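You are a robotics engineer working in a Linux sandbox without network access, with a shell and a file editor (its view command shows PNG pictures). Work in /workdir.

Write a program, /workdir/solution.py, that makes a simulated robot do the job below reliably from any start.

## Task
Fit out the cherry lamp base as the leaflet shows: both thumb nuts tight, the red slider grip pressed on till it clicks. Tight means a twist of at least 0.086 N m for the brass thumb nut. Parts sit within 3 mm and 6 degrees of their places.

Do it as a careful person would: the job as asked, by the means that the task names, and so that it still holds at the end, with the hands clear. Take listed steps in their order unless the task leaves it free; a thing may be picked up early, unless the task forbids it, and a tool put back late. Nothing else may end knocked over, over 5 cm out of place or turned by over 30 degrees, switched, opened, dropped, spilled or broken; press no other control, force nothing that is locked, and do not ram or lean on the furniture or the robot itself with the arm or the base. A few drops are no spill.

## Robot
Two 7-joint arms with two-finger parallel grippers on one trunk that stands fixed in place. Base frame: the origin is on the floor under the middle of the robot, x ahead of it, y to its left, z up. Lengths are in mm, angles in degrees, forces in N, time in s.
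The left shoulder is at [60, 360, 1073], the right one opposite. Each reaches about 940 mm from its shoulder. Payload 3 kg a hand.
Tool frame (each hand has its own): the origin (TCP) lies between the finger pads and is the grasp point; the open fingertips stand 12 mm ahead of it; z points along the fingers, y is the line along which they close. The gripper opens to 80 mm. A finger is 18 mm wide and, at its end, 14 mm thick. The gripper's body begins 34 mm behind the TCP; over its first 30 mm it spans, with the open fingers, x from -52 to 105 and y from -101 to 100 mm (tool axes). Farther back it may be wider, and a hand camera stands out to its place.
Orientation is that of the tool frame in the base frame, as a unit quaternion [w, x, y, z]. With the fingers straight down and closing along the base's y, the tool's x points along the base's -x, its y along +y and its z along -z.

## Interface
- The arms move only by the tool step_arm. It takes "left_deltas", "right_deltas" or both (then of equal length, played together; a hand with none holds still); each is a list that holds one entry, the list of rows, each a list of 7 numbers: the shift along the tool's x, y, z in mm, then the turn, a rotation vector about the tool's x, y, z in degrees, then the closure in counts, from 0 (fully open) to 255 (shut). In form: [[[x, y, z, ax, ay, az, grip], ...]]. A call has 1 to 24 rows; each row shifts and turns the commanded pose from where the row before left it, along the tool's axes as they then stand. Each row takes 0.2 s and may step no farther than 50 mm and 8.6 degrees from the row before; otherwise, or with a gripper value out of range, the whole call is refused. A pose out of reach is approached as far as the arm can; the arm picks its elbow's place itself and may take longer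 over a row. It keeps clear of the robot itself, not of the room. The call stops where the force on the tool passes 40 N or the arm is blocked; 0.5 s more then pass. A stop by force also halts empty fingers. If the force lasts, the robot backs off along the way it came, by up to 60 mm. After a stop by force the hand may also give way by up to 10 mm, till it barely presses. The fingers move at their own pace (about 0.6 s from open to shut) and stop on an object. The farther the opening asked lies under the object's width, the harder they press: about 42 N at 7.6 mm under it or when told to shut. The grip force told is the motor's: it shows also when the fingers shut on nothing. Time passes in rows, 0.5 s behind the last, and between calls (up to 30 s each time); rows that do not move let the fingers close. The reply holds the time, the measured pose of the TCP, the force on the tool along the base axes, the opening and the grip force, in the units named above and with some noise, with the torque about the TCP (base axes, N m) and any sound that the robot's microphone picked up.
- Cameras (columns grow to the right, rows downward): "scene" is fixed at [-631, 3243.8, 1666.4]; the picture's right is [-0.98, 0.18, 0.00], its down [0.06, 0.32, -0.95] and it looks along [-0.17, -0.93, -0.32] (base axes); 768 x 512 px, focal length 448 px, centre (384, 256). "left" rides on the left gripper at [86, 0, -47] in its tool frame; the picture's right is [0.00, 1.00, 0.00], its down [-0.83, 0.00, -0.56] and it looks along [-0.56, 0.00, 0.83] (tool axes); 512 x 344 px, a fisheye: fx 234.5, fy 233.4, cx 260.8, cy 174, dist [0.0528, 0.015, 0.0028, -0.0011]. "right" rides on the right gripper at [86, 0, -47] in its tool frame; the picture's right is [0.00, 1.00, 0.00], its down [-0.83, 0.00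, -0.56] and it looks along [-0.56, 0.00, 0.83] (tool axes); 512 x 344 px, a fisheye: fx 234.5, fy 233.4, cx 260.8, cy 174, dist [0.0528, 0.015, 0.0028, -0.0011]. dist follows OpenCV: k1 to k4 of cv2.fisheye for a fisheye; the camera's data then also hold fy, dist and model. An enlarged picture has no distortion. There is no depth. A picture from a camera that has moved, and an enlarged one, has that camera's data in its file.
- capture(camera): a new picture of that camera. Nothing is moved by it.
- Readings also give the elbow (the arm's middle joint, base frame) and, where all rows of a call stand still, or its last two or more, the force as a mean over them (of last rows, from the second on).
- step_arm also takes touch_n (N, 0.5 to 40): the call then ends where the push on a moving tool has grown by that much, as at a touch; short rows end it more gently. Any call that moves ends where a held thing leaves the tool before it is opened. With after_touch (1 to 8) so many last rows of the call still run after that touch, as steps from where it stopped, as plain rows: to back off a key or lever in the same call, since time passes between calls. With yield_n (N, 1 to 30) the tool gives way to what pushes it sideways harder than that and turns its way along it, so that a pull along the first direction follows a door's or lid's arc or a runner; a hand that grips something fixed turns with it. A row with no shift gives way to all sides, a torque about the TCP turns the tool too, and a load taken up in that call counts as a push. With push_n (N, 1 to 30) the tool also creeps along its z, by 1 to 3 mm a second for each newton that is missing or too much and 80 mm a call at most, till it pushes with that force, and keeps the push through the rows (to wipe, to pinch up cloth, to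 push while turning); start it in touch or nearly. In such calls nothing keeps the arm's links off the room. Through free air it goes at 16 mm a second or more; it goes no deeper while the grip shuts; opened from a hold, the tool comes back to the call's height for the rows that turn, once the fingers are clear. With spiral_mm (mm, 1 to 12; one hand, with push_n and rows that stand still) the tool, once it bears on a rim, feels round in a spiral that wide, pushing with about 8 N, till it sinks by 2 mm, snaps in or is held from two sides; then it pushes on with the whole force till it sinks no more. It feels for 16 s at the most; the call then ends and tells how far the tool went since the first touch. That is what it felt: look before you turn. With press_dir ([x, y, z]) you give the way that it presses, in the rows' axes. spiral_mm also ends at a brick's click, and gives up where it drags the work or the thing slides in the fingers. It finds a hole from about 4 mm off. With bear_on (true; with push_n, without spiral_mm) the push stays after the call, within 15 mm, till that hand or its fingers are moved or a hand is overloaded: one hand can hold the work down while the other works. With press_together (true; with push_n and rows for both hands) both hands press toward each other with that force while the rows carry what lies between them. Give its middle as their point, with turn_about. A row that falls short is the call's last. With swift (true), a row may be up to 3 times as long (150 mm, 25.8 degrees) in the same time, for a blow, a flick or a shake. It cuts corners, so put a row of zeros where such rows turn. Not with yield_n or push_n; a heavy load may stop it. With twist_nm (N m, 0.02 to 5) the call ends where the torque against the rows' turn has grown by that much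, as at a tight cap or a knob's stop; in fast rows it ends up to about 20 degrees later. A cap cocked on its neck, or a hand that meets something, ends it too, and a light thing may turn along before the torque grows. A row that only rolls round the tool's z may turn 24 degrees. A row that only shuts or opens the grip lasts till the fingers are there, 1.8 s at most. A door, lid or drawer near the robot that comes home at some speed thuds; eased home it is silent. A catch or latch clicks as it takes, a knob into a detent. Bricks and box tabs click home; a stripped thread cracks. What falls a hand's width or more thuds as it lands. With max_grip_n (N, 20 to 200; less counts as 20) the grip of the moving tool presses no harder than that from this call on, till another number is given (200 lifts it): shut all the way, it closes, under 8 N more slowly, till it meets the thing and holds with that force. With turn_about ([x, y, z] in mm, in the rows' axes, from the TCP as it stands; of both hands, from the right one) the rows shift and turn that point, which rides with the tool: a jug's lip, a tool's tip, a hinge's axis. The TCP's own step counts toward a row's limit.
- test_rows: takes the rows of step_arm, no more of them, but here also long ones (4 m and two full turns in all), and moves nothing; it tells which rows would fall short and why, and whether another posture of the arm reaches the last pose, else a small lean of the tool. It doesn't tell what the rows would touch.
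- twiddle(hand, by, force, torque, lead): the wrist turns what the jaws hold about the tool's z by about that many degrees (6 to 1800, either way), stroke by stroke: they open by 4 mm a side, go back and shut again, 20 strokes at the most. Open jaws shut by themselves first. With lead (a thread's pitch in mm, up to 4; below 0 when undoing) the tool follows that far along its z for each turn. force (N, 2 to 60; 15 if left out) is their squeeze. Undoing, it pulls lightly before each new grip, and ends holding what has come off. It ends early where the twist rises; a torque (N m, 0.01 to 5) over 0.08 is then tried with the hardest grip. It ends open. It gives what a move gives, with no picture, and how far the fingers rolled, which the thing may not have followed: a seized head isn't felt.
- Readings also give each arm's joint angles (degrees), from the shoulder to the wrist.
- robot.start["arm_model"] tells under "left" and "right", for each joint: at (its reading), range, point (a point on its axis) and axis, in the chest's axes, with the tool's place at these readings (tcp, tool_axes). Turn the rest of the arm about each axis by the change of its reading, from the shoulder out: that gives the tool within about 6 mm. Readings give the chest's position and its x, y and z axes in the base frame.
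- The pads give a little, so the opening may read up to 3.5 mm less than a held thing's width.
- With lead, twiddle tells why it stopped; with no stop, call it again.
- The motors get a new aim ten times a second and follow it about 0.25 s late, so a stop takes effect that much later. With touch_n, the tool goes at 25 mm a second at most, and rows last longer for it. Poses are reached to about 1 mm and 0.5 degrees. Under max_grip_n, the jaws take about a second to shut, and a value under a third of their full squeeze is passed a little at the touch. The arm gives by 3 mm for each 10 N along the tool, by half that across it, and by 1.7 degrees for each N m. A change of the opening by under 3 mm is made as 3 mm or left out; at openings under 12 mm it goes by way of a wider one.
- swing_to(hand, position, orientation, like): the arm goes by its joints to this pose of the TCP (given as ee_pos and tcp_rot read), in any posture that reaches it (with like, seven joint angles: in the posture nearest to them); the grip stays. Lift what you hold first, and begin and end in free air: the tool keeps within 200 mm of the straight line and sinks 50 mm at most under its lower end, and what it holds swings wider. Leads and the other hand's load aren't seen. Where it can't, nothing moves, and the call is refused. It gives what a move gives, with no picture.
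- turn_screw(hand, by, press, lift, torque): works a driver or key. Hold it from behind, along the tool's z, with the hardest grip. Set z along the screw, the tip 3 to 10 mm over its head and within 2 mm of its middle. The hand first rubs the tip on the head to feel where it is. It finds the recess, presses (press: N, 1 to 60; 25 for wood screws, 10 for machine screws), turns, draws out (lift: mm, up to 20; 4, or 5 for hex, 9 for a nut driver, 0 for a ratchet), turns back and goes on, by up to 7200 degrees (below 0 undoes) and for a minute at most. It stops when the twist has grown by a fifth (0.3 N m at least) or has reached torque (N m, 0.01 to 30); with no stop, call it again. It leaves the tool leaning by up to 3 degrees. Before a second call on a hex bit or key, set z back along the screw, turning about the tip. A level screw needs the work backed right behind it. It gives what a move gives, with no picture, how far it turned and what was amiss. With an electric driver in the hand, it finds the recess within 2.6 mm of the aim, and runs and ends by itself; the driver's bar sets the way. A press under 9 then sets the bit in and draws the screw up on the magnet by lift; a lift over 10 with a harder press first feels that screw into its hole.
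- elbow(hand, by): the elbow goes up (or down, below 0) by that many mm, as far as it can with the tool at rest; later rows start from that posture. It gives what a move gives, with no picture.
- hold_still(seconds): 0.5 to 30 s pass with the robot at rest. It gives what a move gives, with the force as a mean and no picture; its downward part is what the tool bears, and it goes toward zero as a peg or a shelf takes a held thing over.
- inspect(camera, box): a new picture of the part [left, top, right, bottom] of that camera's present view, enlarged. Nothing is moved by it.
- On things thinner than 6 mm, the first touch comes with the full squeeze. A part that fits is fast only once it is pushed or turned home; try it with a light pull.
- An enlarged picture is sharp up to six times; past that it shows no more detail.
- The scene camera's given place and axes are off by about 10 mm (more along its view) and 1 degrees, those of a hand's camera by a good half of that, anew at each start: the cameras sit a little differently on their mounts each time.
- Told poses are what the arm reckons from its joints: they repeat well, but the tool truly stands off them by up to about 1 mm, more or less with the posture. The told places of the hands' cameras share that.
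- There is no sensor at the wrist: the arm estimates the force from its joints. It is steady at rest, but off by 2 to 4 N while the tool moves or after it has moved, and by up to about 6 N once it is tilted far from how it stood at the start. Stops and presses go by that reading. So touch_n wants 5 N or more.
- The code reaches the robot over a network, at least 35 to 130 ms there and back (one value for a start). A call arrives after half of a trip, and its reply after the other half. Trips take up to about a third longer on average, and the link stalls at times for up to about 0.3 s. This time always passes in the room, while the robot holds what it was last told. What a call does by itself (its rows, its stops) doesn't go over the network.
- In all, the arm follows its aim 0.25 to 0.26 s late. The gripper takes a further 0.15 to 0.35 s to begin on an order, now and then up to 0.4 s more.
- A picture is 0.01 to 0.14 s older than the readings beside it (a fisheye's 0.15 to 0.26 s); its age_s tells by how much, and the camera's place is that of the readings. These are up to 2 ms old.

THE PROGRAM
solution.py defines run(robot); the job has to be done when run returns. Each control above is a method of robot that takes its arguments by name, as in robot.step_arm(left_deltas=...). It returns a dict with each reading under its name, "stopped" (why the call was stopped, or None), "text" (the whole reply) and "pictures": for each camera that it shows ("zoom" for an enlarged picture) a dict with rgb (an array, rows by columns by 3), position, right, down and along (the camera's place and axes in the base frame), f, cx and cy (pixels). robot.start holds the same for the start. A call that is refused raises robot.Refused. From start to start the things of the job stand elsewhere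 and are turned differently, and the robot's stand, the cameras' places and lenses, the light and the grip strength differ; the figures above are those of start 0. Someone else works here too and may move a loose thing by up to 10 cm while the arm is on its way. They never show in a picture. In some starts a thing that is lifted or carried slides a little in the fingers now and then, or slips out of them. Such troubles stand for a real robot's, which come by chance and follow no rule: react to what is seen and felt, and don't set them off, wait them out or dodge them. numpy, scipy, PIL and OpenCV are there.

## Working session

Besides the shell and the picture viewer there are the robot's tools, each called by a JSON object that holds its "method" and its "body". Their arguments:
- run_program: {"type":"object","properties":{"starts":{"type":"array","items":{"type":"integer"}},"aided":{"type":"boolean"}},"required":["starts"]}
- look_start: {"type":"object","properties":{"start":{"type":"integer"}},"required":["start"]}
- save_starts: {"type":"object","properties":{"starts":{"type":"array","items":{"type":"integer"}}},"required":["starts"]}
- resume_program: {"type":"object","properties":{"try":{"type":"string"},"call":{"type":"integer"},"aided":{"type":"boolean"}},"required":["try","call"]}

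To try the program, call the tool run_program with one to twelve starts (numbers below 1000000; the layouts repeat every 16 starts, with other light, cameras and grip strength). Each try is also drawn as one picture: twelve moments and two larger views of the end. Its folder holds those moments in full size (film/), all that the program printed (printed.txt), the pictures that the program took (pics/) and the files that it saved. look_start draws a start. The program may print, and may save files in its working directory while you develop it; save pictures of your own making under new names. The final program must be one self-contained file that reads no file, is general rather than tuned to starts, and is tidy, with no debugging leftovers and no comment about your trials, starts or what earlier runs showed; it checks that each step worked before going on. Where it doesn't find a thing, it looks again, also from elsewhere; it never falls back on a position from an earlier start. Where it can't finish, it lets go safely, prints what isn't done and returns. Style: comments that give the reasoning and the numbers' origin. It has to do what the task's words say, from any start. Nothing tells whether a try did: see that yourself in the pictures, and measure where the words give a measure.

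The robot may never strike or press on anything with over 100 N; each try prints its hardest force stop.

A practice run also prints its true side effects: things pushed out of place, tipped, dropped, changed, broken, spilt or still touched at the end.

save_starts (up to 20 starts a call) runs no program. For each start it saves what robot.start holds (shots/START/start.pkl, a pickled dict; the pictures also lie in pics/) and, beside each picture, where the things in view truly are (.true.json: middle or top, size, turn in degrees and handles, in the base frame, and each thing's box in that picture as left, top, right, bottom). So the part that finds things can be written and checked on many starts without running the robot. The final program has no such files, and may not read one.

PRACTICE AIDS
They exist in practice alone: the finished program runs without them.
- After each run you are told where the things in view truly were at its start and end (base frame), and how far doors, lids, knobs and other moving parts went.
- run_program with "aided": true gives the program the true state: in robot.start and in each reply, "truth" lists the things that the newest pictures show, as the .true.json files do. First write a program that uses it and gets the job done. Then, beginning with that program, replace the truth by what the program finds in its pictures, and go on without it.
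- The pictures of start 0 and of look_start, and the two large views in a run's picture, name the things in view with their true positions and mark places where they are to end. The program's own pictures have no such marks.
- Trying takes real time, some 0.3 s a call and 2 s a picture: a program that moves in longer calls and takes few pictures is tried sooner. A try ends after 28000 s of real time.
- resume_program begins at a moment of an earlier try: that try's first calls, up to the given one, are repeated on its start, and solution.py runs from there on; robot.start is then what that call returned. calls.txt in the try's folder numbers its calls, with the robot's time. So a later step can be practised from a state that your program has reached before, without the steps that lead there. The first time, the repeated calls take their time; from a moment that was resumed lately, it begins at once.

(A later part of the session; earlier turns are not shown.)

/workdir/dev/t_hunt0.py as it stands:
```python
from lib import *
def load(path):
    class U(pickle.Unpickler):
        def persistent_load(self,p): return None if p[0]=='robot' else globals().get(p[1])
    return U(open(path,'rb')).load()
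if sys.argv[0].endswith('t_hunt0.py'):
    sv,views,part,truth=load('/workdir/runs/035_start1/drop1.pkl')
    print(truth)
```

```bash
cd /workdir/dev && wc -l p*.py && sed -n 1,330p p7_job.py
```

```text
   387 p1_shapes.py
   399 p2_vision.py
   257 p3_arm.py
   212 p4_room.py
   433 p5_survey.py
   203 p6_plan.py
   423 p7_job.py
  2314 total

# ------------------------------------------------------------------------------ handling

TOUCH = 8.0         # N; the arm's estimate of the force is off by up to 6
STEP = 1.5          # of a descent by feel
HELD_BACK = 1.5     # a free arm lands within 1 mm of its aim; held back this far, it presses with 4 N
# The fits have 0.8 to 1.2 mm of play, so these shifts in the hand's x and y cover 2 mm around the aim.
SEARCH = ((0, 0), (0.9, 0), (-0.9, 0), (0, 0.9), (0, -0.9), (0.9, 0.9), (-0.9, -0.9), (0.9, -0.9), (-0.9, 0.9),
          (2, 0), (-2, 0), (0, 1.8), (0, -1.8))
# Spreads of a held part's pose about the pads: x level and along them, y from pad to pad, z up.
JUST_GRIPPED = (0.4, 0.8, 0.4, 0.4, 0.6, 1.0)
SHIFTED = (4.0, 0.8, 0.4, 0.4, 0.6, 1.0)        # moved on the bench while the hand came down; needs clear proof
CARRIED = (0.25, 0.2, 3.0, 0.3, 4.0, 0.4)       # it can slide down or swing about the pads
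PITCH = 0.7         # of the studs' M4 thread; a nut runs down in six turns
TIGHTEN = 0.12      # N m; the task's 0.086 with room for the error of the wrist's estimate
ATTEMPTS = 8        # for each part


class Job:
    """Fits the parts one after the other."""

    def __init__(self, link, parts):
        self.link, self.parts = link, parts
        self.arms = [Arm(link, name) for name in ("left", "right")]
        self.survey = Survey(self.arms, parts)
        self.room, self.base = self.survey.room, self.survey.base
        self.planner = Planner(self.survey)
        self.trying = []        # the poses of a hand that the present step counts on

    def fitted(self):
        return [part for part in self.parts if part.done]

    def off_seat(self, part, pose):
        """How far a pose is beside the seat and over it, and by how much it is turned from it."""
        off = inv(self.base.pose @ part.seat) @ pose
        turned = tilt_of(off) if part.round else min(norm(turn_vector(axes)) for axes in (off @ part.turns)[:, :3, :3])
        return norm(off[:2, 3]), off[2, 3], turned

    def in_place(self, part, pose):
        """The task allows 3 mm and 6 degrees; the rest is for the error of the measurement."""
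        beside, over, turned = self.off_seat(part, pose)
        return np.hypot(beside, over) < 2.5 and turned < 4

    # Looking

    def sight(self, arm, part):
        """Takes a close look at a part that lies free; says whether it is there."""
        view = arm.zoom_on(part.outline(12))
        pivot = frame(part.pose[:3, 3])
        seen = Pivoted(part.shape, pivot, inv(pivot) @ part.pose)
        support = Fit([view], [(seen, part.spread(LEVEL))], self.survey.bodies(part)).search()
        log('sight', part.name, round(support, 2), six(inv(pivot) @ seen.pose), view=view, bodies=[seen])
        found = Body(part.shape, seen.pose @ seen.inner)
        # A glare can take the colour from brass, so edges that leave no doubt are enough.
        if support < (SEEN if self.survey.coloured_like(part, found, [view]) else 0.55):
            return False
        part.pose = found.pose
        return True

    def look_at_load(self, arm, part, spread):
        """Measures how the part sits between the pads; says whether it was seen there.

        One picture tells little about depth, so the fit may only move the part as it can have moved.
        """
        if not arm.holding:
            raise Trouble(f"the {part.name} has slipped out of the fingers")
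        view = arm.zoom_on(Body(part.shape, arm.pose @ arm.held).outline(6), most=344)
        pads = upright(view.tool @ frame((0, 0, 8)))
        fits = []
        for allowed in [spread] + [SHIFTED] * (spread is JUST_GRIPPED):
            seen = Pivoted(part.shape, pads, inv(pads) @ view.tool @ arm.held)
            fits.append((Fit([view], [(seen, part.spread(allowed))]).search(), seen))
        support, seen = fits[0]
        if fits[-1][0] > support + 0.08 and norm((fits[-1][1].pose - pads)[:3, 3]) > 2.5:
            support, seen = fits[-1]
        log('load', part.name, round(support, 2), six(inv(pads) @ seen.pose), arm.opening, *(['WIDE' if seen is fits[1][1] else 'w', round(fits[1][0] - fits[0][0], 2), six(inv(pads) @ fits[1][1].pose)[0]] if len(fits) > 1 else []), view=view, bodies=[seen])
        if support > SEEN:
            arm.hold(part, inv(view.tool) @ seen.pose @ seen.inner)
        return support > SEEN

    def check_load(self, arm, part):
        if not self.look_at_load(arm, part, CARRIED):
            raise Trouble(f"the {part.name} does not sit in the fingers as it should")

    def look_at_base(self, arm, part):
        """Measures the base from over the seat, where the arm's own errors are those of the fitting."""
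        view = arm.zoom_on(self.survey.base_middle(), most=300)
        pose = self.base.pose @ part.seat if arm.held is None else arm.pose @ arm.held
        screens = [*self.fitted(), Body(part.shape, pose)]
        seen = Body(self.base.shape, self.base.pose)
        support = Fit([view], [(seen, (1.5, 1.5, 0.05, 0.02, 0.02, 0.6))], screens).search()
        if support < 0.45:
            support = Fit([view], [(seen, (6, 6, 0.05, 0.02, 0.02, 3))], screens).search()
        log('base', round(support, 2), six(inv(self.base.pose) @ seen.pose), view=view, bodies=[seen], screens=screens + [seen])
        if support < SEEN:
            self.survey.stale = True
            raise Trouble("the lamp base is not where it was")
        self.survey.move_base(seen.pose)

    def look_at_stem(self, arm, part):
        """The slider's stem shares the module's play on the studs; returns where it is on the base."""
        stem, held = Body(stem_shape(), self.base.pose), Body(part.shape, arm.pose @ arm.held)
        view = arm.zoom_on(stem.outline(8))
        support = Fit([view], [(stem, (0.8, 0.8, 0.2, 0.02, 0.02, 0.3))], [held]).search()
        log('stem', round(support, 2), six(inv(self.base.pose) @ stem.pose), view=view, bodies=[stem])
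        return frame((inv(self.base.pose) @ stem.pose)[:3, 3] * (1, 1, 0) * (support > 0.4))

    def seated(self, arm, part):
        """Whether the pictures show the part in its seat; fitting it may have shifted the light base."""
        self.look_at_base(arm, part)
        seen = Body(part.shape, self.base.pose @ part.seat)
        view = arm.zoom_on(seen.outline(8), most=344)
        others = [self.base, *self.fitted()]
        support = Fit([view], [(seen, part.spread((0.7, 0.7, 2, 1.5, 1.5, 1.5)))], others).search()
        log('check', part.name, round(support, 2), six(inv(self.base.pose @ part.seat) @ seen.pose), self.survey.coloured_like(part, seen, [view]), view=view, bodies=[seen], screens=others + [seen])
        part.pose = seen.pose if support > SEEN and self.in_place(part, seen.pose) else None
        return part.pose is not None

    # Moving

    def rise(self, arm, by=HOVER):
        """Draws the hand up, the first stretch with care: what it holds may be hooked on something."""
        start = arm.pose
        stopped = arm.line(backed(start, 14), 5, touch_n=1.5 * TOUCH) or arm.line(backed(start, by), 12)
        if stopped:
            self.let_go(arm)
            raise Trouble(f"the {arm.name} hand was stopped on its way up: {stopped}")

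    def feel_down(self, arm, goal, mouth):
        """Lowers the hand to `goal`, the last stretch step by step; returns how far above it stuck.

        The told pose shows a touch far sooner than the estimated force. Above `mouth` the hand is
        still free, and its aim is corrected by what it missed the last step by.
        """
        up = upright(goal)[:3, 2]

        def miss(height):
            return (arm.pose - backed(goal, height))[:3, 3]
        heights = np.arange(0, mouth + 2.5 * STEP, STEP)[::-1]
        if miss(heights[0]) @ up < 25 or not arm.line(backed(goal, heights[0] + 20), 12, touch_n=TOUCH):
            arm.line(backed(goal, heights[0] + STEP), 5, touch_n=TOUCH)
        bias, lags = np.zeros(3), []
        for height in heights:
            missed, free = miss(height + STEP), height + STEP > mouth
            lags.append(round(missed @ up, 1))
            if missed @ up - free * bias @ up > HELD_BACK * (1 + free) or (arm.held is not None and not arm.holding):
                break
            bias -= 0.5 * free * missed
            arm.line(frame(bias) @ backed(goal, height))
        log('down', miss(0).round(1), arm.reading('force'), *lags)
        return miss(0) @ up

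    def tips_over_seat(self, arm, part, height):
        """The hand's pose, turned as it is, with the fingertips (12 mm ahead of the TCP) that high over the seat."""
        place = apply(self.base.pose @ part.seat, (0, 0, height + 12))
        return hand_down(place, yaw_of(arm.aim @ hand_down((0, 0, 0))))

    def ease(self, arm):
        """Takes any downward push off the hand: fingertips that slide on a thin rim under load catch hard."""
        push = (arm.pose - arm.aim)[2, 3]
        if push > 0:
            arm.line(raised(arm.aim, push + 0.5))

    def let_go(self, arm):
        self.ease(arm)
        arm.open_to(jaws_for(arm.opening))
        arm.hold(None, None)

    def hover(self, arm, hand, width):
        """Brings an empty hand over a pose, open for a part of that width."""
        self.room.update(self.survey.bodies())
        self.room.park(self.room.other(arm))
        arm.open_to(jaws_for(width))
        self.room.travel(arm, hand, HOVER)

    def approach(self, part):
        """Brings a hand over the part, wherever that lies by now. Returns the way planned for it."""
        for _ in range(4):
            self.survey.locate(part)
            way = self.planner.plan(part)
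            part.pose = way.pose
            self.trying = [way.pose @ way.grasp.tool]
            self.hover(way.arm, way.pose @ way.grasp.tool, way.grasp.width)
            if not self.sight(way.arm, part):
                part.lose()
            elif norm((part.pose - way.pose)[:3, 3]) < 3:
                return way
        raise Trouble(f"the {part.name} is never where it was seen")

    def pick(self, part):
        way = self.approach(part)
        arm, grasp, pose = way.arm, way.grasp, part.pose
        part.pose, part.left_at = None, pose[:3, 3]
        short = self.feel_down(arm, pose @ grasp.tool, 0)
        if short > 2:
            raise Trouble(f"the fingers landed {short:.0f} mm too high at the {part.name}")
        self.ease(arm)
        arm.open_to(0, max_grip_n=part.squeeze)
        log('closed', arm.opening, grasp.width, arm.reading('grasp_force'))
        if abs(arm.opening - grasp.width + 1) > 3:      # the pads give a little
            raise Trouble(f"the fingers closed to {arm.opening:.1f} mm on the {part.name}, not to {grasp.width}")
        held = inv(arm.pose) @ pose
        held[1, 3] -= apply(held, grasp.tool[:3, 3])[1]     # the closing fingers have centred it
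        arm.gripped = arm.opening
        arm.hold(part, held)
        self.look_at_load(arm, part, JUST_GRIPPED)      # it may be hidden here; it is checked again later
        self.room.update(self.survey.bodies())
        self.rise(arm)
        return way

    def carry(self, arm, part, goal):
        """Brings the part in the hand over `goal`."""
        self.trying = [goal @ inv(arm.held)]
        self.room.travel(arm, goal @ inv(arm.held), HOVER)

    def put_down(self, arm, part, goal):
        short = self.feel_down(arm, raised(goal @ inv(arm.held), -0.3), 3)
        # Which way up a part has landed is checked by a new search, once it should be upright.
        sure = arm.holding and short < 2 and (tilt_of(goal) < 6 or quarters(goal))
        part.pose = toppled(part, goal) if sure else None
        self.let_go(arm)
        self.rise(arm)

    def bring(self, part):
        """Gets the part over its seat. Returns the arm, and the pose on the base to lower it to."""
        for _ in range(6):
            way = self.pick(part)
            on_base = inv(self.base.pose) @ way.goal
            self.carry(way.arm, part, way.goal)
            self.check_load(way.arm, part)
            if way.final:
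                self.look_at_base(way.arm, part)
                return way.arm, on_base
            self.put_down(way.arm, part, way.goal)
        raise Trouble(f"no grasp on the {part.name} leaves room at its seat")

    def insert(self, arm, part, on_base, taken):
        """Lowers the part till `taken` says that it has gone in, trying round about the aim."""
        for x, y in SEARCH:
            hand = self.base.pose @ on_base @ inv(arm.held)
            across = hand[:3, 1]
            if taken(frame(x * np.cross(across, (0, 0, 1)) + y * across) @ hand):
                return
            arm.line(raised(arm.pose, 6), 3)
            self.check_load(arm, part)      # the touch may have tipped it
        raise Trouble(f"the {part.name} does not go into its place")

    # The three kinds of fitting

    def lay_in(self, arm, part, on_base):
        """A part that catches on anything does so 8 mm or more over its seat."""
        if part.name == "switch plate":     # it has to pass the studs and the insert, which has play of its own
            insert = inv(self.base.pose) @ self.fitted()[-1].pose
            on_base = flat(*0.5 * insert[:2, 3], 0, 0.5 * wrap(yaw_of(insert), 180)) @ on_base
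        self.insert(arm, part, on_base, lambda hand: self.feel_down(arm, hand, part.mouth - part.drop) < 4)
        self.let_go(arm)

    def screw_on(self, arm, part, on_base):
        def caught(hand):
            """Turns the nut on the stud's tip. Once the thread has taken it, it resists a light pull."""
            self.feel_down(arm, raised(hand, -1.7), 1.7)        # the arm's give makes 4 N of the 1.7 mm
            end = arm.aim @ arm.held @ flat(0, 0, 0, -120) @ inv(arm.held)
            arm.line(end)
            touch = arm.pose
            arm.line(raised(touch, 3), 2)       # about 5 N; at 11 the base begins to tip
            lifted = (arm.pose - touch)[2, 3]
            log('pull', round(lifted, 1), arm.reading('force'))
            if lifted < 1.2:
                arm.line(raised(end, 1.7))
            return lifted < 1.2
        self.insert(arm, part, on_base, caught)
        self.twiddle(arm, part, 90, 15)
        arm.hold(None, None)
        self.run_down(arm, part, part.mouth - PITCH / 2)

    def twiddle(self, arm, part, by, squeeze):
        """Turns the nut. Where the hand strays meanwhile, the light base goes with it."""
        start = arm.pose
        rolled, stopped = arm.twiddle(by, squeeze)
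        self.survey.move_base(frame((arm.pose - start)[:3, 3] * (1, 1, 0)) @ self.base.pose)
        log('twiddle', rolled, stopped, (arm.pose - start)[:2, 3].round(1), (arm.pose - self.base.pose @ part.seat)[:3, 3].round(1))
        if stopped and "twist" not in stopped:
            raise Trouble(f"the {part.name} was lost while turning it: {stopped}")
        return rolled, stopped

    def run_down(self, arm, part, over):
        """Screws down a nut that stands `over` its seat between the open fingers, and tightens it."""
        due, stops = over / PITCH * 360, 0
        # The twist is a noisy estimate. Two stops count once the turns are made, four in a row before.
        while stops < (2 if due < 180 else 4):
            if due < -3 * 360:
                raise Trouble(f"the {part.name} turns on without getting tight")
            # The fingertips sweep over the insert, whose top is 2.6 mm up the seated nut. They are kept
            # 5 mm up the nut, and set anew for each call, as the hand's height wanders by a millimetre.
            self.feel_down(arm, self.tips_over_seat(arm, part, max(due, 0) / 360 * PITCH + 5), 0)
            rolled, stopped = self.twiddle(arm, part, *((min(720, due - 120), 15) if due > 240 else (240, 40)))
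            due -= max(rolled, 10)
            stops = stops + 1 if stopped else stops * (due < 180)
        # A last stroke with the hardest grip: the pads only slip at well over the twist asked for.
        arm.open_to(0, max_grip_n=part.squeeze)
        arm.rows([(0, 0, 0, 0, 0, 4)] * 8)
        log('stroke', arm.opening, arm.reading('grasp_force'))
        self.let_go(arm)

    def press(self, arm):
        """Pushes straight down till the click; push fits go home under 25 N or less."""
        start = arm.pose
        for depth in np.arange(2, 23, 2):       # the arm gives by 1 mm for each 1.7 N
            if self.link.clicked or arm.reading("force")[2] > 32 or arm.line(raised(start, -depth), 1):
                break
        log('press', depth, self.link.clicked, arm.reading('force'), (arm.pose - start)[:3, 3].round(1))
        arm.line(start, 5)

    def snap_on(self, arm, part, on_base):
        on_base = self.look_at_stem(arm, part) @ on_base
        self.link.clicked = False
        self.insert(arm, part, on_base, lambda hand: self.feel_down(arm, raised(hand, 1.5), part.mouth - 1.5) < 2)
        self.press(arm)
        self.let_go(arm)
        if not self.link.clicked:       # it has slid up between the pads
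            self.rise(arm, 25)
            self.press_on_top(arm, part)

    def press_on_top(self, arm, part):
        """Presses the grip home with the tips of the shut fingers, which stand over it."""
        arm.open_to(0)
        self.feel_down(arm, self.tips_over_seat(arm, part, part.height), part.mouth)
        self.press(arm)
        if not self.link.clicked:
            raise Trouble(f"the {part.name} has not clicked")
```

```bash
cd /workdir/dev && sed -n 330,760p p7_job.py
```

```text
            raise Trouble(f"the {part.name} has not clicked")

    def go_on_with(self, part, over):
        """Finishes a nut or the grip that is found on its stud or stem already. Returns the arm."""
        way = self.planner.endings(part)[0]
        self.trying = [way.goal @ way.grasp.tool]
        self.hover(way.arm, way.goal @ way.grasp.tool, way.grasp.width)
        self.look_at_base(way.arm, part)
        part.pose = None
        if part.name == "thumb nut":
            self.run_down(way.arm, part, np.clip(over, 0, part.mouth))
        elif not self.link.clicked:
            self.press_on_top(way.arm, part)
        return way.arm

    def fit(self, part):
        self.survey.locate(part)
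        finish = {"thumb nut": self.screw_on, "slider grip": self.snap_on}.get(part.name)
        beside, over, turned = self.off_seat(part, part.pose)
        if not finish and self.in_place(part, part.pose):
            return
        # Within 7 mm of the seat there is no room beside the stud or stem: the part is on it.
        if finish and beside < 7 and over < part.mouth + 1 and turned < 10:
            arm = self.go_on_with(part, over)
        else:
            arm, on_base = self.bring(part)
            (finish or self.lay_in)(arm, part, on_base)
        part.left_at = apply(self.base.pose, part.seat[:3, 3])
        self.rise(arm)
        if not self.seated(arm, part):
            raise Trouble(f"the {part.name} is not seen to sit in its place")

    def free_hands(self, part):
        """After a setback: sets down what a hand still holds, and lifts the hands clear."""
        for arm in self.arms:
            if arm.holding:
                if arm.pose[2, 3] < HIGH - 60:
                    self.rise(arm, 50)
                goal = self.planner.resting_place(arm, part)
                self.carry(arm, part, goal)
                self.put_down(arm, part, goal)
                part.pose = None        # it may not have sat in the fingers as was thought
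            elif arm.pose[2, 3] < HIGH - 60:
                self.let_go(arm)
                self.rise(arm)
            arm.hold(None, None)

    def see_through(self, part):
        """Tries till the part is fitted or the attempts are used up. A fruitless search uses up half of them."""
        self.link.clicked, self.planner.shunned, left = False, [], ATTEMPTS
        while not part.done and left >= 0:
            try:
                self.free_hands(part)
                if left == 0:
                    return
                self.fit(part)
                part.done = True
                checkpoint(self, part.name)
            except Trouble as trouble:
                print(f"Setback: {trouble}.")
                checkpoint(self, f'TROUBLE {trouble}')
                self.planner.shunned += self.trying
                self.trying = []
                left -= min(ATTEMPTS // 2, left) if isinstance(trouble, Missing) else 1

    def work(self):
        """Returns at the first part that will not go on, since the later ones would cover its place."""
        for part in self.parts:
            self.see_through(part)
            if not part.done:
                return

    def leave(self):
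        """Clears the hands from the work. A part for which no place was found is let go just over what is below."""
        for arm in self.arms:
            if arm.holding:
                arm.line(raised(arm.pose, BENCH_Z - arm.pose[2, 3]), 5, touch_n=TOUCH)
                self.let_go(arm)
                self.rise(arm)
        self.room.update(self.survey.bodies())
        for arm in self.arms:
            self.room.park(arm)


def run(robot):
    parts = kit()
    try:
        job = Job(Link(robot), parts)
        job.work()
        job.leave()
    except Trouble as trouble:
        print(f"Stopped: {trouble}.")
    missing = [part.name for part in parts if not part.done]
    print(f"Not done: {', '.join(missing)}." if missing else "The lamp base is fitted out.")
```

```bash
cd /workdir/dev && cat t25.py; grep -n -B3 -A28 "pull" ../runs/051_start103/log.txt | sed -n 1,120p
```

```text
from t_hunt0 import *
import re
nut=kit()[4]; g=[g for g in nut.grasps if g.fits and g.cost==0][0]
def vw(d,n):
    x=pickle.load(open(f'{d}/o{n:03d}_load.pkl','rb')); a=A(); a.camera_error=x['error']; a.camera_mount=x['mount']; return View(x['data'],a,x['opening'])
def fit(v,held,spread):
    pads=upright(v.tool@frame((0,0,8))); s=Pivoted(nut.shape,pads,inv(pads)@v.tool@held)
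    sup=Fit([v],[(s,nut.spread(spread))]).search(); return round(sup,2),six(inv(pads)@s.pose)[[0,2,4]],inv(v.tool)@s.pose@s.inner
for d,ns in (('051_start103',(38,39,41,42)),('050_start90',(54,55,57)),('040_start56',(51,52,54)),('050_start92',(36,37)),('047_start83',(43,44)),('051_start103',(32,33))):
    held=inv(g.tool)
    for i,n in enumerate(ns):
        v=vw('/workdir/runs/'+d,n); a=fit(v,held,CARRIED if i else JUST_GRIPPED); b=fit(v,held,(4,0.2,3,0.3,4,0.4))
        print(d,n,a[:2],b[:2]); held=(b if b[0]>a[0]+0.08 else a)[2]
75-[350 c294] load thumb nut 0.9 [ 0.    0.01  0.05 -0.   -0.07  0.  ] 14.6 #33
76-[350 c295] base 0.62 [-0.33 -0.19  0.    0.    0.   -0.16] #34
77-[357 c301] down [0.  0.1 1.7] [-6.3, 0.6, 5.7] 0.3 -0.3 0.1 0.2
78:[363 c303] pull 0.0 [2.2, 3.8, -4.6]
79-[377 c305] twiddle 90.0 None [0.  0.3] [-0.1 -0.2 17.3]
80-[380 c309] down [ 0.5 -0.2  0.6] [-0.4, 1.3, 0.3] 0.9 -0.2 -0.0
81-[429 c310] twiddle 720.0 None [-0.8 -0.1] [ 0.5 -0.2 20.3]
82-[432 c314] down [-0.8  0.1 -0.2] [-0.3, 1.2, 0.8] 0.5 -0.4 0.5
83-[481 c315] twiddle 720.0 None [ 0.  -0.2] [-0.8  0.1 18.9]
84-[484 c319] down [ 0.2  0.4 -0.1] [-0.5, 0.8, 0.6] -0.6 -0.3 0.4
85-[521 c320] twiddle 420.0 None [-0.9  0.1] [ 0.2  0.4 17.1]
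86-[524 c324] down [-0.   0.3  0.4] [-0.2, 0.2, 0.3] -0.1 -0.0 -0.1
87-[538 c325] twiddle 64.0 the twist at the wrist rose to the torque asked for [-0.2  0.1] [-0.   0.3 17.4]
88-[541 c329] down [ 0.4 -0.1 -0.5] [-1.3, 1.1, 0.0] 0.2 0.0 0.1
89-[553 c330] twiddle 2.0 the twist at the wrist rose to the torque asked for [0.  0.2] [ 0.4 -0.1 16.8]
90-[558 c332] stroke 14.6 31.4
91-[563 c338] base 0.63 [0.08 0.68 0.   0.   0.   0.6 ] #35
92-[563 c339] check thumb nut 0.68 [ 0.19 -0.23  0.65 -0.44 -0.16 -0.  ] True #36
93-[563 c339] checkpoint thumb nut
94-[563 c339] plan thumb nut right merit 14.2 w 15.8 cost 0.0 at [ 0.  0. 13.] leans 0 0 yaws -90 58 clear [12. 12.] elbow [-25.   0.] to seat
95-[569 c343] sight thumb nut 0.67 [ 0.12 -0.81  0.02 -0.    0.    0.  ] #37
96-[575 c348] down [-0.4  0.4  0.3] [-0.7, 1.3, 0.1] 0.1 0.4 -0.3
97-[577 c350] closed 14.6 15.8 30.8
98-[578 c352] load thumb nut 0.83 [ 0.24 -0.08  0.4   0.   -0.04  0.  ] 14.6 w -0.01 0.76 #38
99-[588 c358] load thumb nut 0.88 [-0.01  0.    0.01  0.   -0.1   0.  ] 14.6 #39
100-[588 c359] base 0.68 [ 0.28 -0.17  0.    0.   -0.    0.07] #40
101-[595 c365] down [0.1 0.5 0.7] [-0.8, 0.8, 0.7] -0.4 0.2 0.4 -0.1
102:[600 c367] pull 2.4 [0.5, 1.3, 0.5]
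103-[602 c370] load thumb nut 0.56 [ 0.02  0.07  5.66 -0.01  0.52  0.  ] 14.6 #41
104-[609 c373] down [ 0.3 -0.6  5.4] [-1.8, 0.2, 7.2] 0.0 1.2 2.4
105:[614 c375] pull 2.6 [0.3, 1.7, 0.6]
106-[617 c378] load thumb nut 0.66 [ 0.    0.03  0.11 -0.01 -0.09  0.  ] 14.6 #42
107-[622 c380] down [ 0.9 -0.3  8. ] [3.0, 3.3, 5.5] 2.2 3.5
108:[628 c382] pull 3.2 [0.1, 0.2, 1.1]
109-[630 c385] load thumb nut 0.59 [ 0.01  0.04  0.04 -0.01  0.01  0.  ] 14.6 #43
110-[636 c387] down [ 0.1 -0.5  7. ] [-2.0, -0.7, 7.0] 2.6 2.5
111:[642 c389] pull 3.5 [-1.4, 0.7, -0.3]
112-[644 c392] load thumb nut 0.56 [ 0.01  0.02 -0.33 -0.01  8.26  0.  ] 14.6 #44
113-[650 c395] down [ 0.3 -0.9  5.9] [-3.2, -0.9, 6.8] 0.5 1.8 2.9
114:[656 c397] pull 3.4 [-0.3, 1.6, 0.0]
115-[659 c400] load thumb nut 0.48 [ 0.01 -0.01 -0.13  0.01  7.47 -0.  ] 14.6 #45
116-[666 c404] down [ 0.8 -0.5  4.6] [-1.6, -1.3, 8.3] 0.5 0.4 1.8 3.1
117:[672 c406] pull 3.6 [-1.1, 0.9, 0.2]
118-[674 c409] load thumb nut 0.63 [ 0.01 -0.   -0.12  0.    4.34 -0.  ] 14.6 #46
119-[681 c413] down [-0.2 -1.2  4.2] [-2.0, -2.7, 7.0] 0.7 -0.3 1.2 2.7
120:[688 c415] pull 4.0 [-0.8, 2.5, 0.5]
121-[690 c418] load thumb nut 0.62 [ 0.   -0.01 -0.04  0.    0.69 -0.  ] 14.6 #47
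122-[697 c422] down [ 0.4 -0.6  4.1] [-2.4, -0.1, 7.0] 0.9 0.0 1.3 2.6
123:[703 c424] pull 3.8 [-0.1, 2.6, 0.6]
124-[705 c427] load thumb nut 0.63 [ 0.   -0.   -0.04  0.    0.06 -0.  ] 14.6 #48
125-[712 c431] down [ 0.  -0.9  4.3] [-1.7, -2.1, 6.0] 0.6 0.5 1.3 2.8
126:[719 c433] pull 3.3 [-0.7, 1.9, -0.5]
127-[721 c436] load thumb nut 0.62 [ 0.   -0.01 -0.04  0.   -0.02 -0.  ] 14.6 #49
128-[728 c440] down [ 0.4 -1.1  4.2] [-1.6, -2.2, 5.9] 0.9 0.1 1.2 2.7
129:[734 c442] pull 3.2 [0.3, 1.4, -0.7]
130-[737 c445] load thumb nut 0.64 [ 0.   -0.01 -0.04  0.    0.07 -0.  ] 14.6 #50
131-[744 c449] down [ 0.4 -0.6  4.1] [-2.9, -0.4, 6.8] 0.4 0.9 1.1 2.6
132-[746 c450]    STOP: step_arm stopped in row 9 (right hand): the force on the tool passed its limit at 40 N (the reading
133:[747 c451] pull 2.3 [-0.2, 0.6, 0.8]
134-[749 c454] load thumb nut 0.6 [ 0.   -0.01 -0.02 -0.   -0.03 -0.  ] 14.6 #51
135-[754 c458] down [0.6 0.3 4.2] [0.1, 0.5, 5.2] -0.2 0.4 1.2 2.7
136:[760 c460] pull 2.3 [-0.7, 1.1, 0.6]
137-[762 c463] load thumb nut 0.63 [ 0.   -0.   -0.01  0.    0.17 -0.  ] 14.6 #52
138-[769 c467] down [ 0.1 -0.1  4.1] [-2.4, -0.4, 6.8] -0.5 -0.1 1.1 2.6
139:[776 c469] pull 2.2 [0.2, 2.1, 0.6]
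140-[778 c472] load thumb nut 0.63 [ 0.   -0.01 -0.03  0.    0.15 -0.  ] 14.6 #53
141-[778 c472] checkpoint TROUBLE the thumb nut does not go into its place
142-[794 c484] down [-0.1  0.7  0.1] [-0.5, 0.6, 0.2] -0.1 0.2 0.5 -0.2 -0.0
143-[819 c502] hunt thumb nut 0.63 58 [ 688.86 -352.    741.46    1.2    -1.71 -156.47] 1 True True
144-[819 c502] hunt thumb nut 0.64 59 [ 688.9  -351.86  741.52    1.75   -0.45 -153.13] 1 True True
145-[819 c502] hunt thumb nut 0.62 56 [ 688.87 -352.14  741.5    -2.61    0.12   67.4 ] 2 True True
146-[819 c502] hunt thumb nut 0.63 58 [ 688.86 -352.05  741.49   -0.38   -1.9   -79.42] 2 True True
147-[819 c502] hunt thumb nut 0.64 59 [ 688.87 -352.01  741.49   -0.19   -1.7   -76.09] 2 True True
148-[819 c502] hunt thumb nut 0.63 58 [ 688.93 -352.05  741.48   -2.58    0.79  130.11] 2 True True
149-[819 c502] hunt thumb nut 0.63 58 [ 688.87 -352.06  741.48   -0.06   -2.1  -101.74] 2 True True
150-[819 c502] hunt thumb nut 0.63 57 [ 688.97 -351.87  741.48   -2.47   -0.85  139.63] 2 True True
151-[819 c502] hunt thumb nut 0.63 59 [ 688.94 -351.93  741.5    -2.09   -0.4   130.6 ] 2 True True
152-[819 c502] hunt thumb nut 0.63 59 [ 688.97 -351.9   741.52   -2.4    -0.36  132.48] 2 True True
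153-[819 c502] hunt thumb nut 0.63 58 [ 688.93 -351.96  741.52   -2.12   -0.04  128.67] 2 True True
154-[819 c502] hunt thumb nut 0.62 57 [ 689.   -351.93  741.5    -3.26    0.49  163.79] 2 True True
155-[819 c502] hunt thumb nut 0.24 0 [ 716.65 -207.19  794.81    0.32    0.02  -91.59] 0 True False
156-[819 c502] hunt thumb nut 0.62 46 [ 688.69 -351.94  751.79   41.79 -174.92   -2.84] 178 True True
157-[819 c502] hunt thumb nut 0.64 59 [ 688.7  -351.72  741.61    0.4     1.18 -153.13] 1 True True
158-[819 c502] hunt thumb nut 0.35 15 [ 693.9  -349.18  747.47  118.52   25.94 -108.39] 95 True False
159-[819 c502] hunt thumb nut 0.35 15 [ 684.54 -353.76  746.78 -108.33  -25.97 -116.54] 86 True False
160-[819 c502] hunt thumb nut 0.35 15 [ 686.36 -347.15  747.6   -24.13  121.98 -106.97] 97 True False
161-[819 c502] hunt thumb nut 0.34 14 [ 690.55 -356.5   746.52   23.71 -111.8  -117.99] 87 True False
162-[819 c502] result thumb nut 59 0.64 [ 688.77 -351.85  740.3    -0.     -0.    -91.59] 0
163-[819 c502] hunted thumb nut #54
164-[819 c502] hunted thumb nut #55
165-[819 c502] hunted thumb nut #56
166-[819 c502] hunted thumb nut #57
167-[819 c502] plan thumb nut right merit 14.2 w 15.8 cost 0.0 at [ 0.  0. 13.] leans 0 0 yaws 43 88 clear [12. 12.] elbow [0. 0.] to seat
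--
172-[868 c521] load thumb nut 0.76 [ 0.   -0.01  0.02  0.   -0.42 -0.  ] 14.9 #60
173-[868 c522] base 0.65 [ 0.11  0.14 -0.01 -0.    0.    0.18] #61
174-[875 c528] down [-0.2  0.3  1.7] [-3.1, 2.6, 4.1] 0.1 0.3 -0.1 0.3
175:[881 c530] pull 0.0 [1.6, 3.8, -6.1]
176-[896 c532] twiddle 90.0 None [ 0.2 -0.1] [-0.3  0.2 17.5]
177-[899 c536] down [-0.1  0.2 -0.5] [0.3, 0.5, -0.2] -0.2 0.3 0.6
178-[948 c537] twiddle 720.0 None [-0.6 -0.3] [-0.1  0.2 19.2]
179-[951 c541] down [-0.  -0.1  0.2] [-0.5, 1.0, 1.1] 0.3 0.3 0.3
180-[1000 c542] twiddle 720.0 None [-0.2  0.6] [-0.  -0.1 18.1]
181-[1003 c546] down [-0.  -0.3 -0. ] [0.5, -0.8, 0.7] 0.1 -0.0 0.2
182-[1040 c547] twiddle 420.0 None [0.1 0.4] [-0.  -0.3 17. ]
183-[1043 c551] down [-0.  -0.1 -0. ] [0.0, 1.1, -0.5] -0.1 0.3 0.7
184-[1057 c552] twiddle 85.0 the twist at the wrist rose to the torque asked for [-0.5 -0.1] [-0.  -0.1 16.9]
185-[1060 c556] down [-0.2 -0.   0.4] [-0.8, 1.6, -0.6] 0.1 0.4 -0.3
186-[1072 c557] twiddle 2.0 the twist at the wrist rose to the torque asked for [ 0.4 -0.4] [-0.2 -0.  17.6]
187-[1075 c559] stroke 14.3 31.1
188-[1080 c564] base 0.55 [ 0.71  0.01 -0.   -0.   -0.   -0.18] #62
189-[1080 c565] check thumb nut 0.7 [ 0.    0.01  0.03  0.49 -0.19 -0.  ] True #63
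190-[1080 c565] checkpoint thumb nut
191-[1080 c565] plan slider grip right merit 13.6 w 26.7 cost 0.0 at [ 0.  0. 14.] leans 0 0 yaws 40 88 clear [12.  8.] elbow [0. 0.] to seat
192-[1087 c569] sight slider grip 0.55 [ 0.05 -0.13  0.03  0.   -0.   -0.78] #64
193-[1093 c574] down [0.9 0.3 0. ] [-0.5, 1.6, 0.2] 0.4 0.5 -0.5
194-[1095 c576] closed 26.4 26.7 30.6
195-[1096 c578] load slider grip 0.62 [ 0.4  -0.    0.61  0.02  0.05 -0.07] 26.4 w -0.03 1.15 #65
196-[1102 c583] load slider grip 0.87 [-0.01 -0.    0.12  0.01 -0.7  -0.01] 26.4 #66
197-[1102 c584] base 0.74 [-0.4  -0.21  0.    0.    0.   -0.05] #67
```

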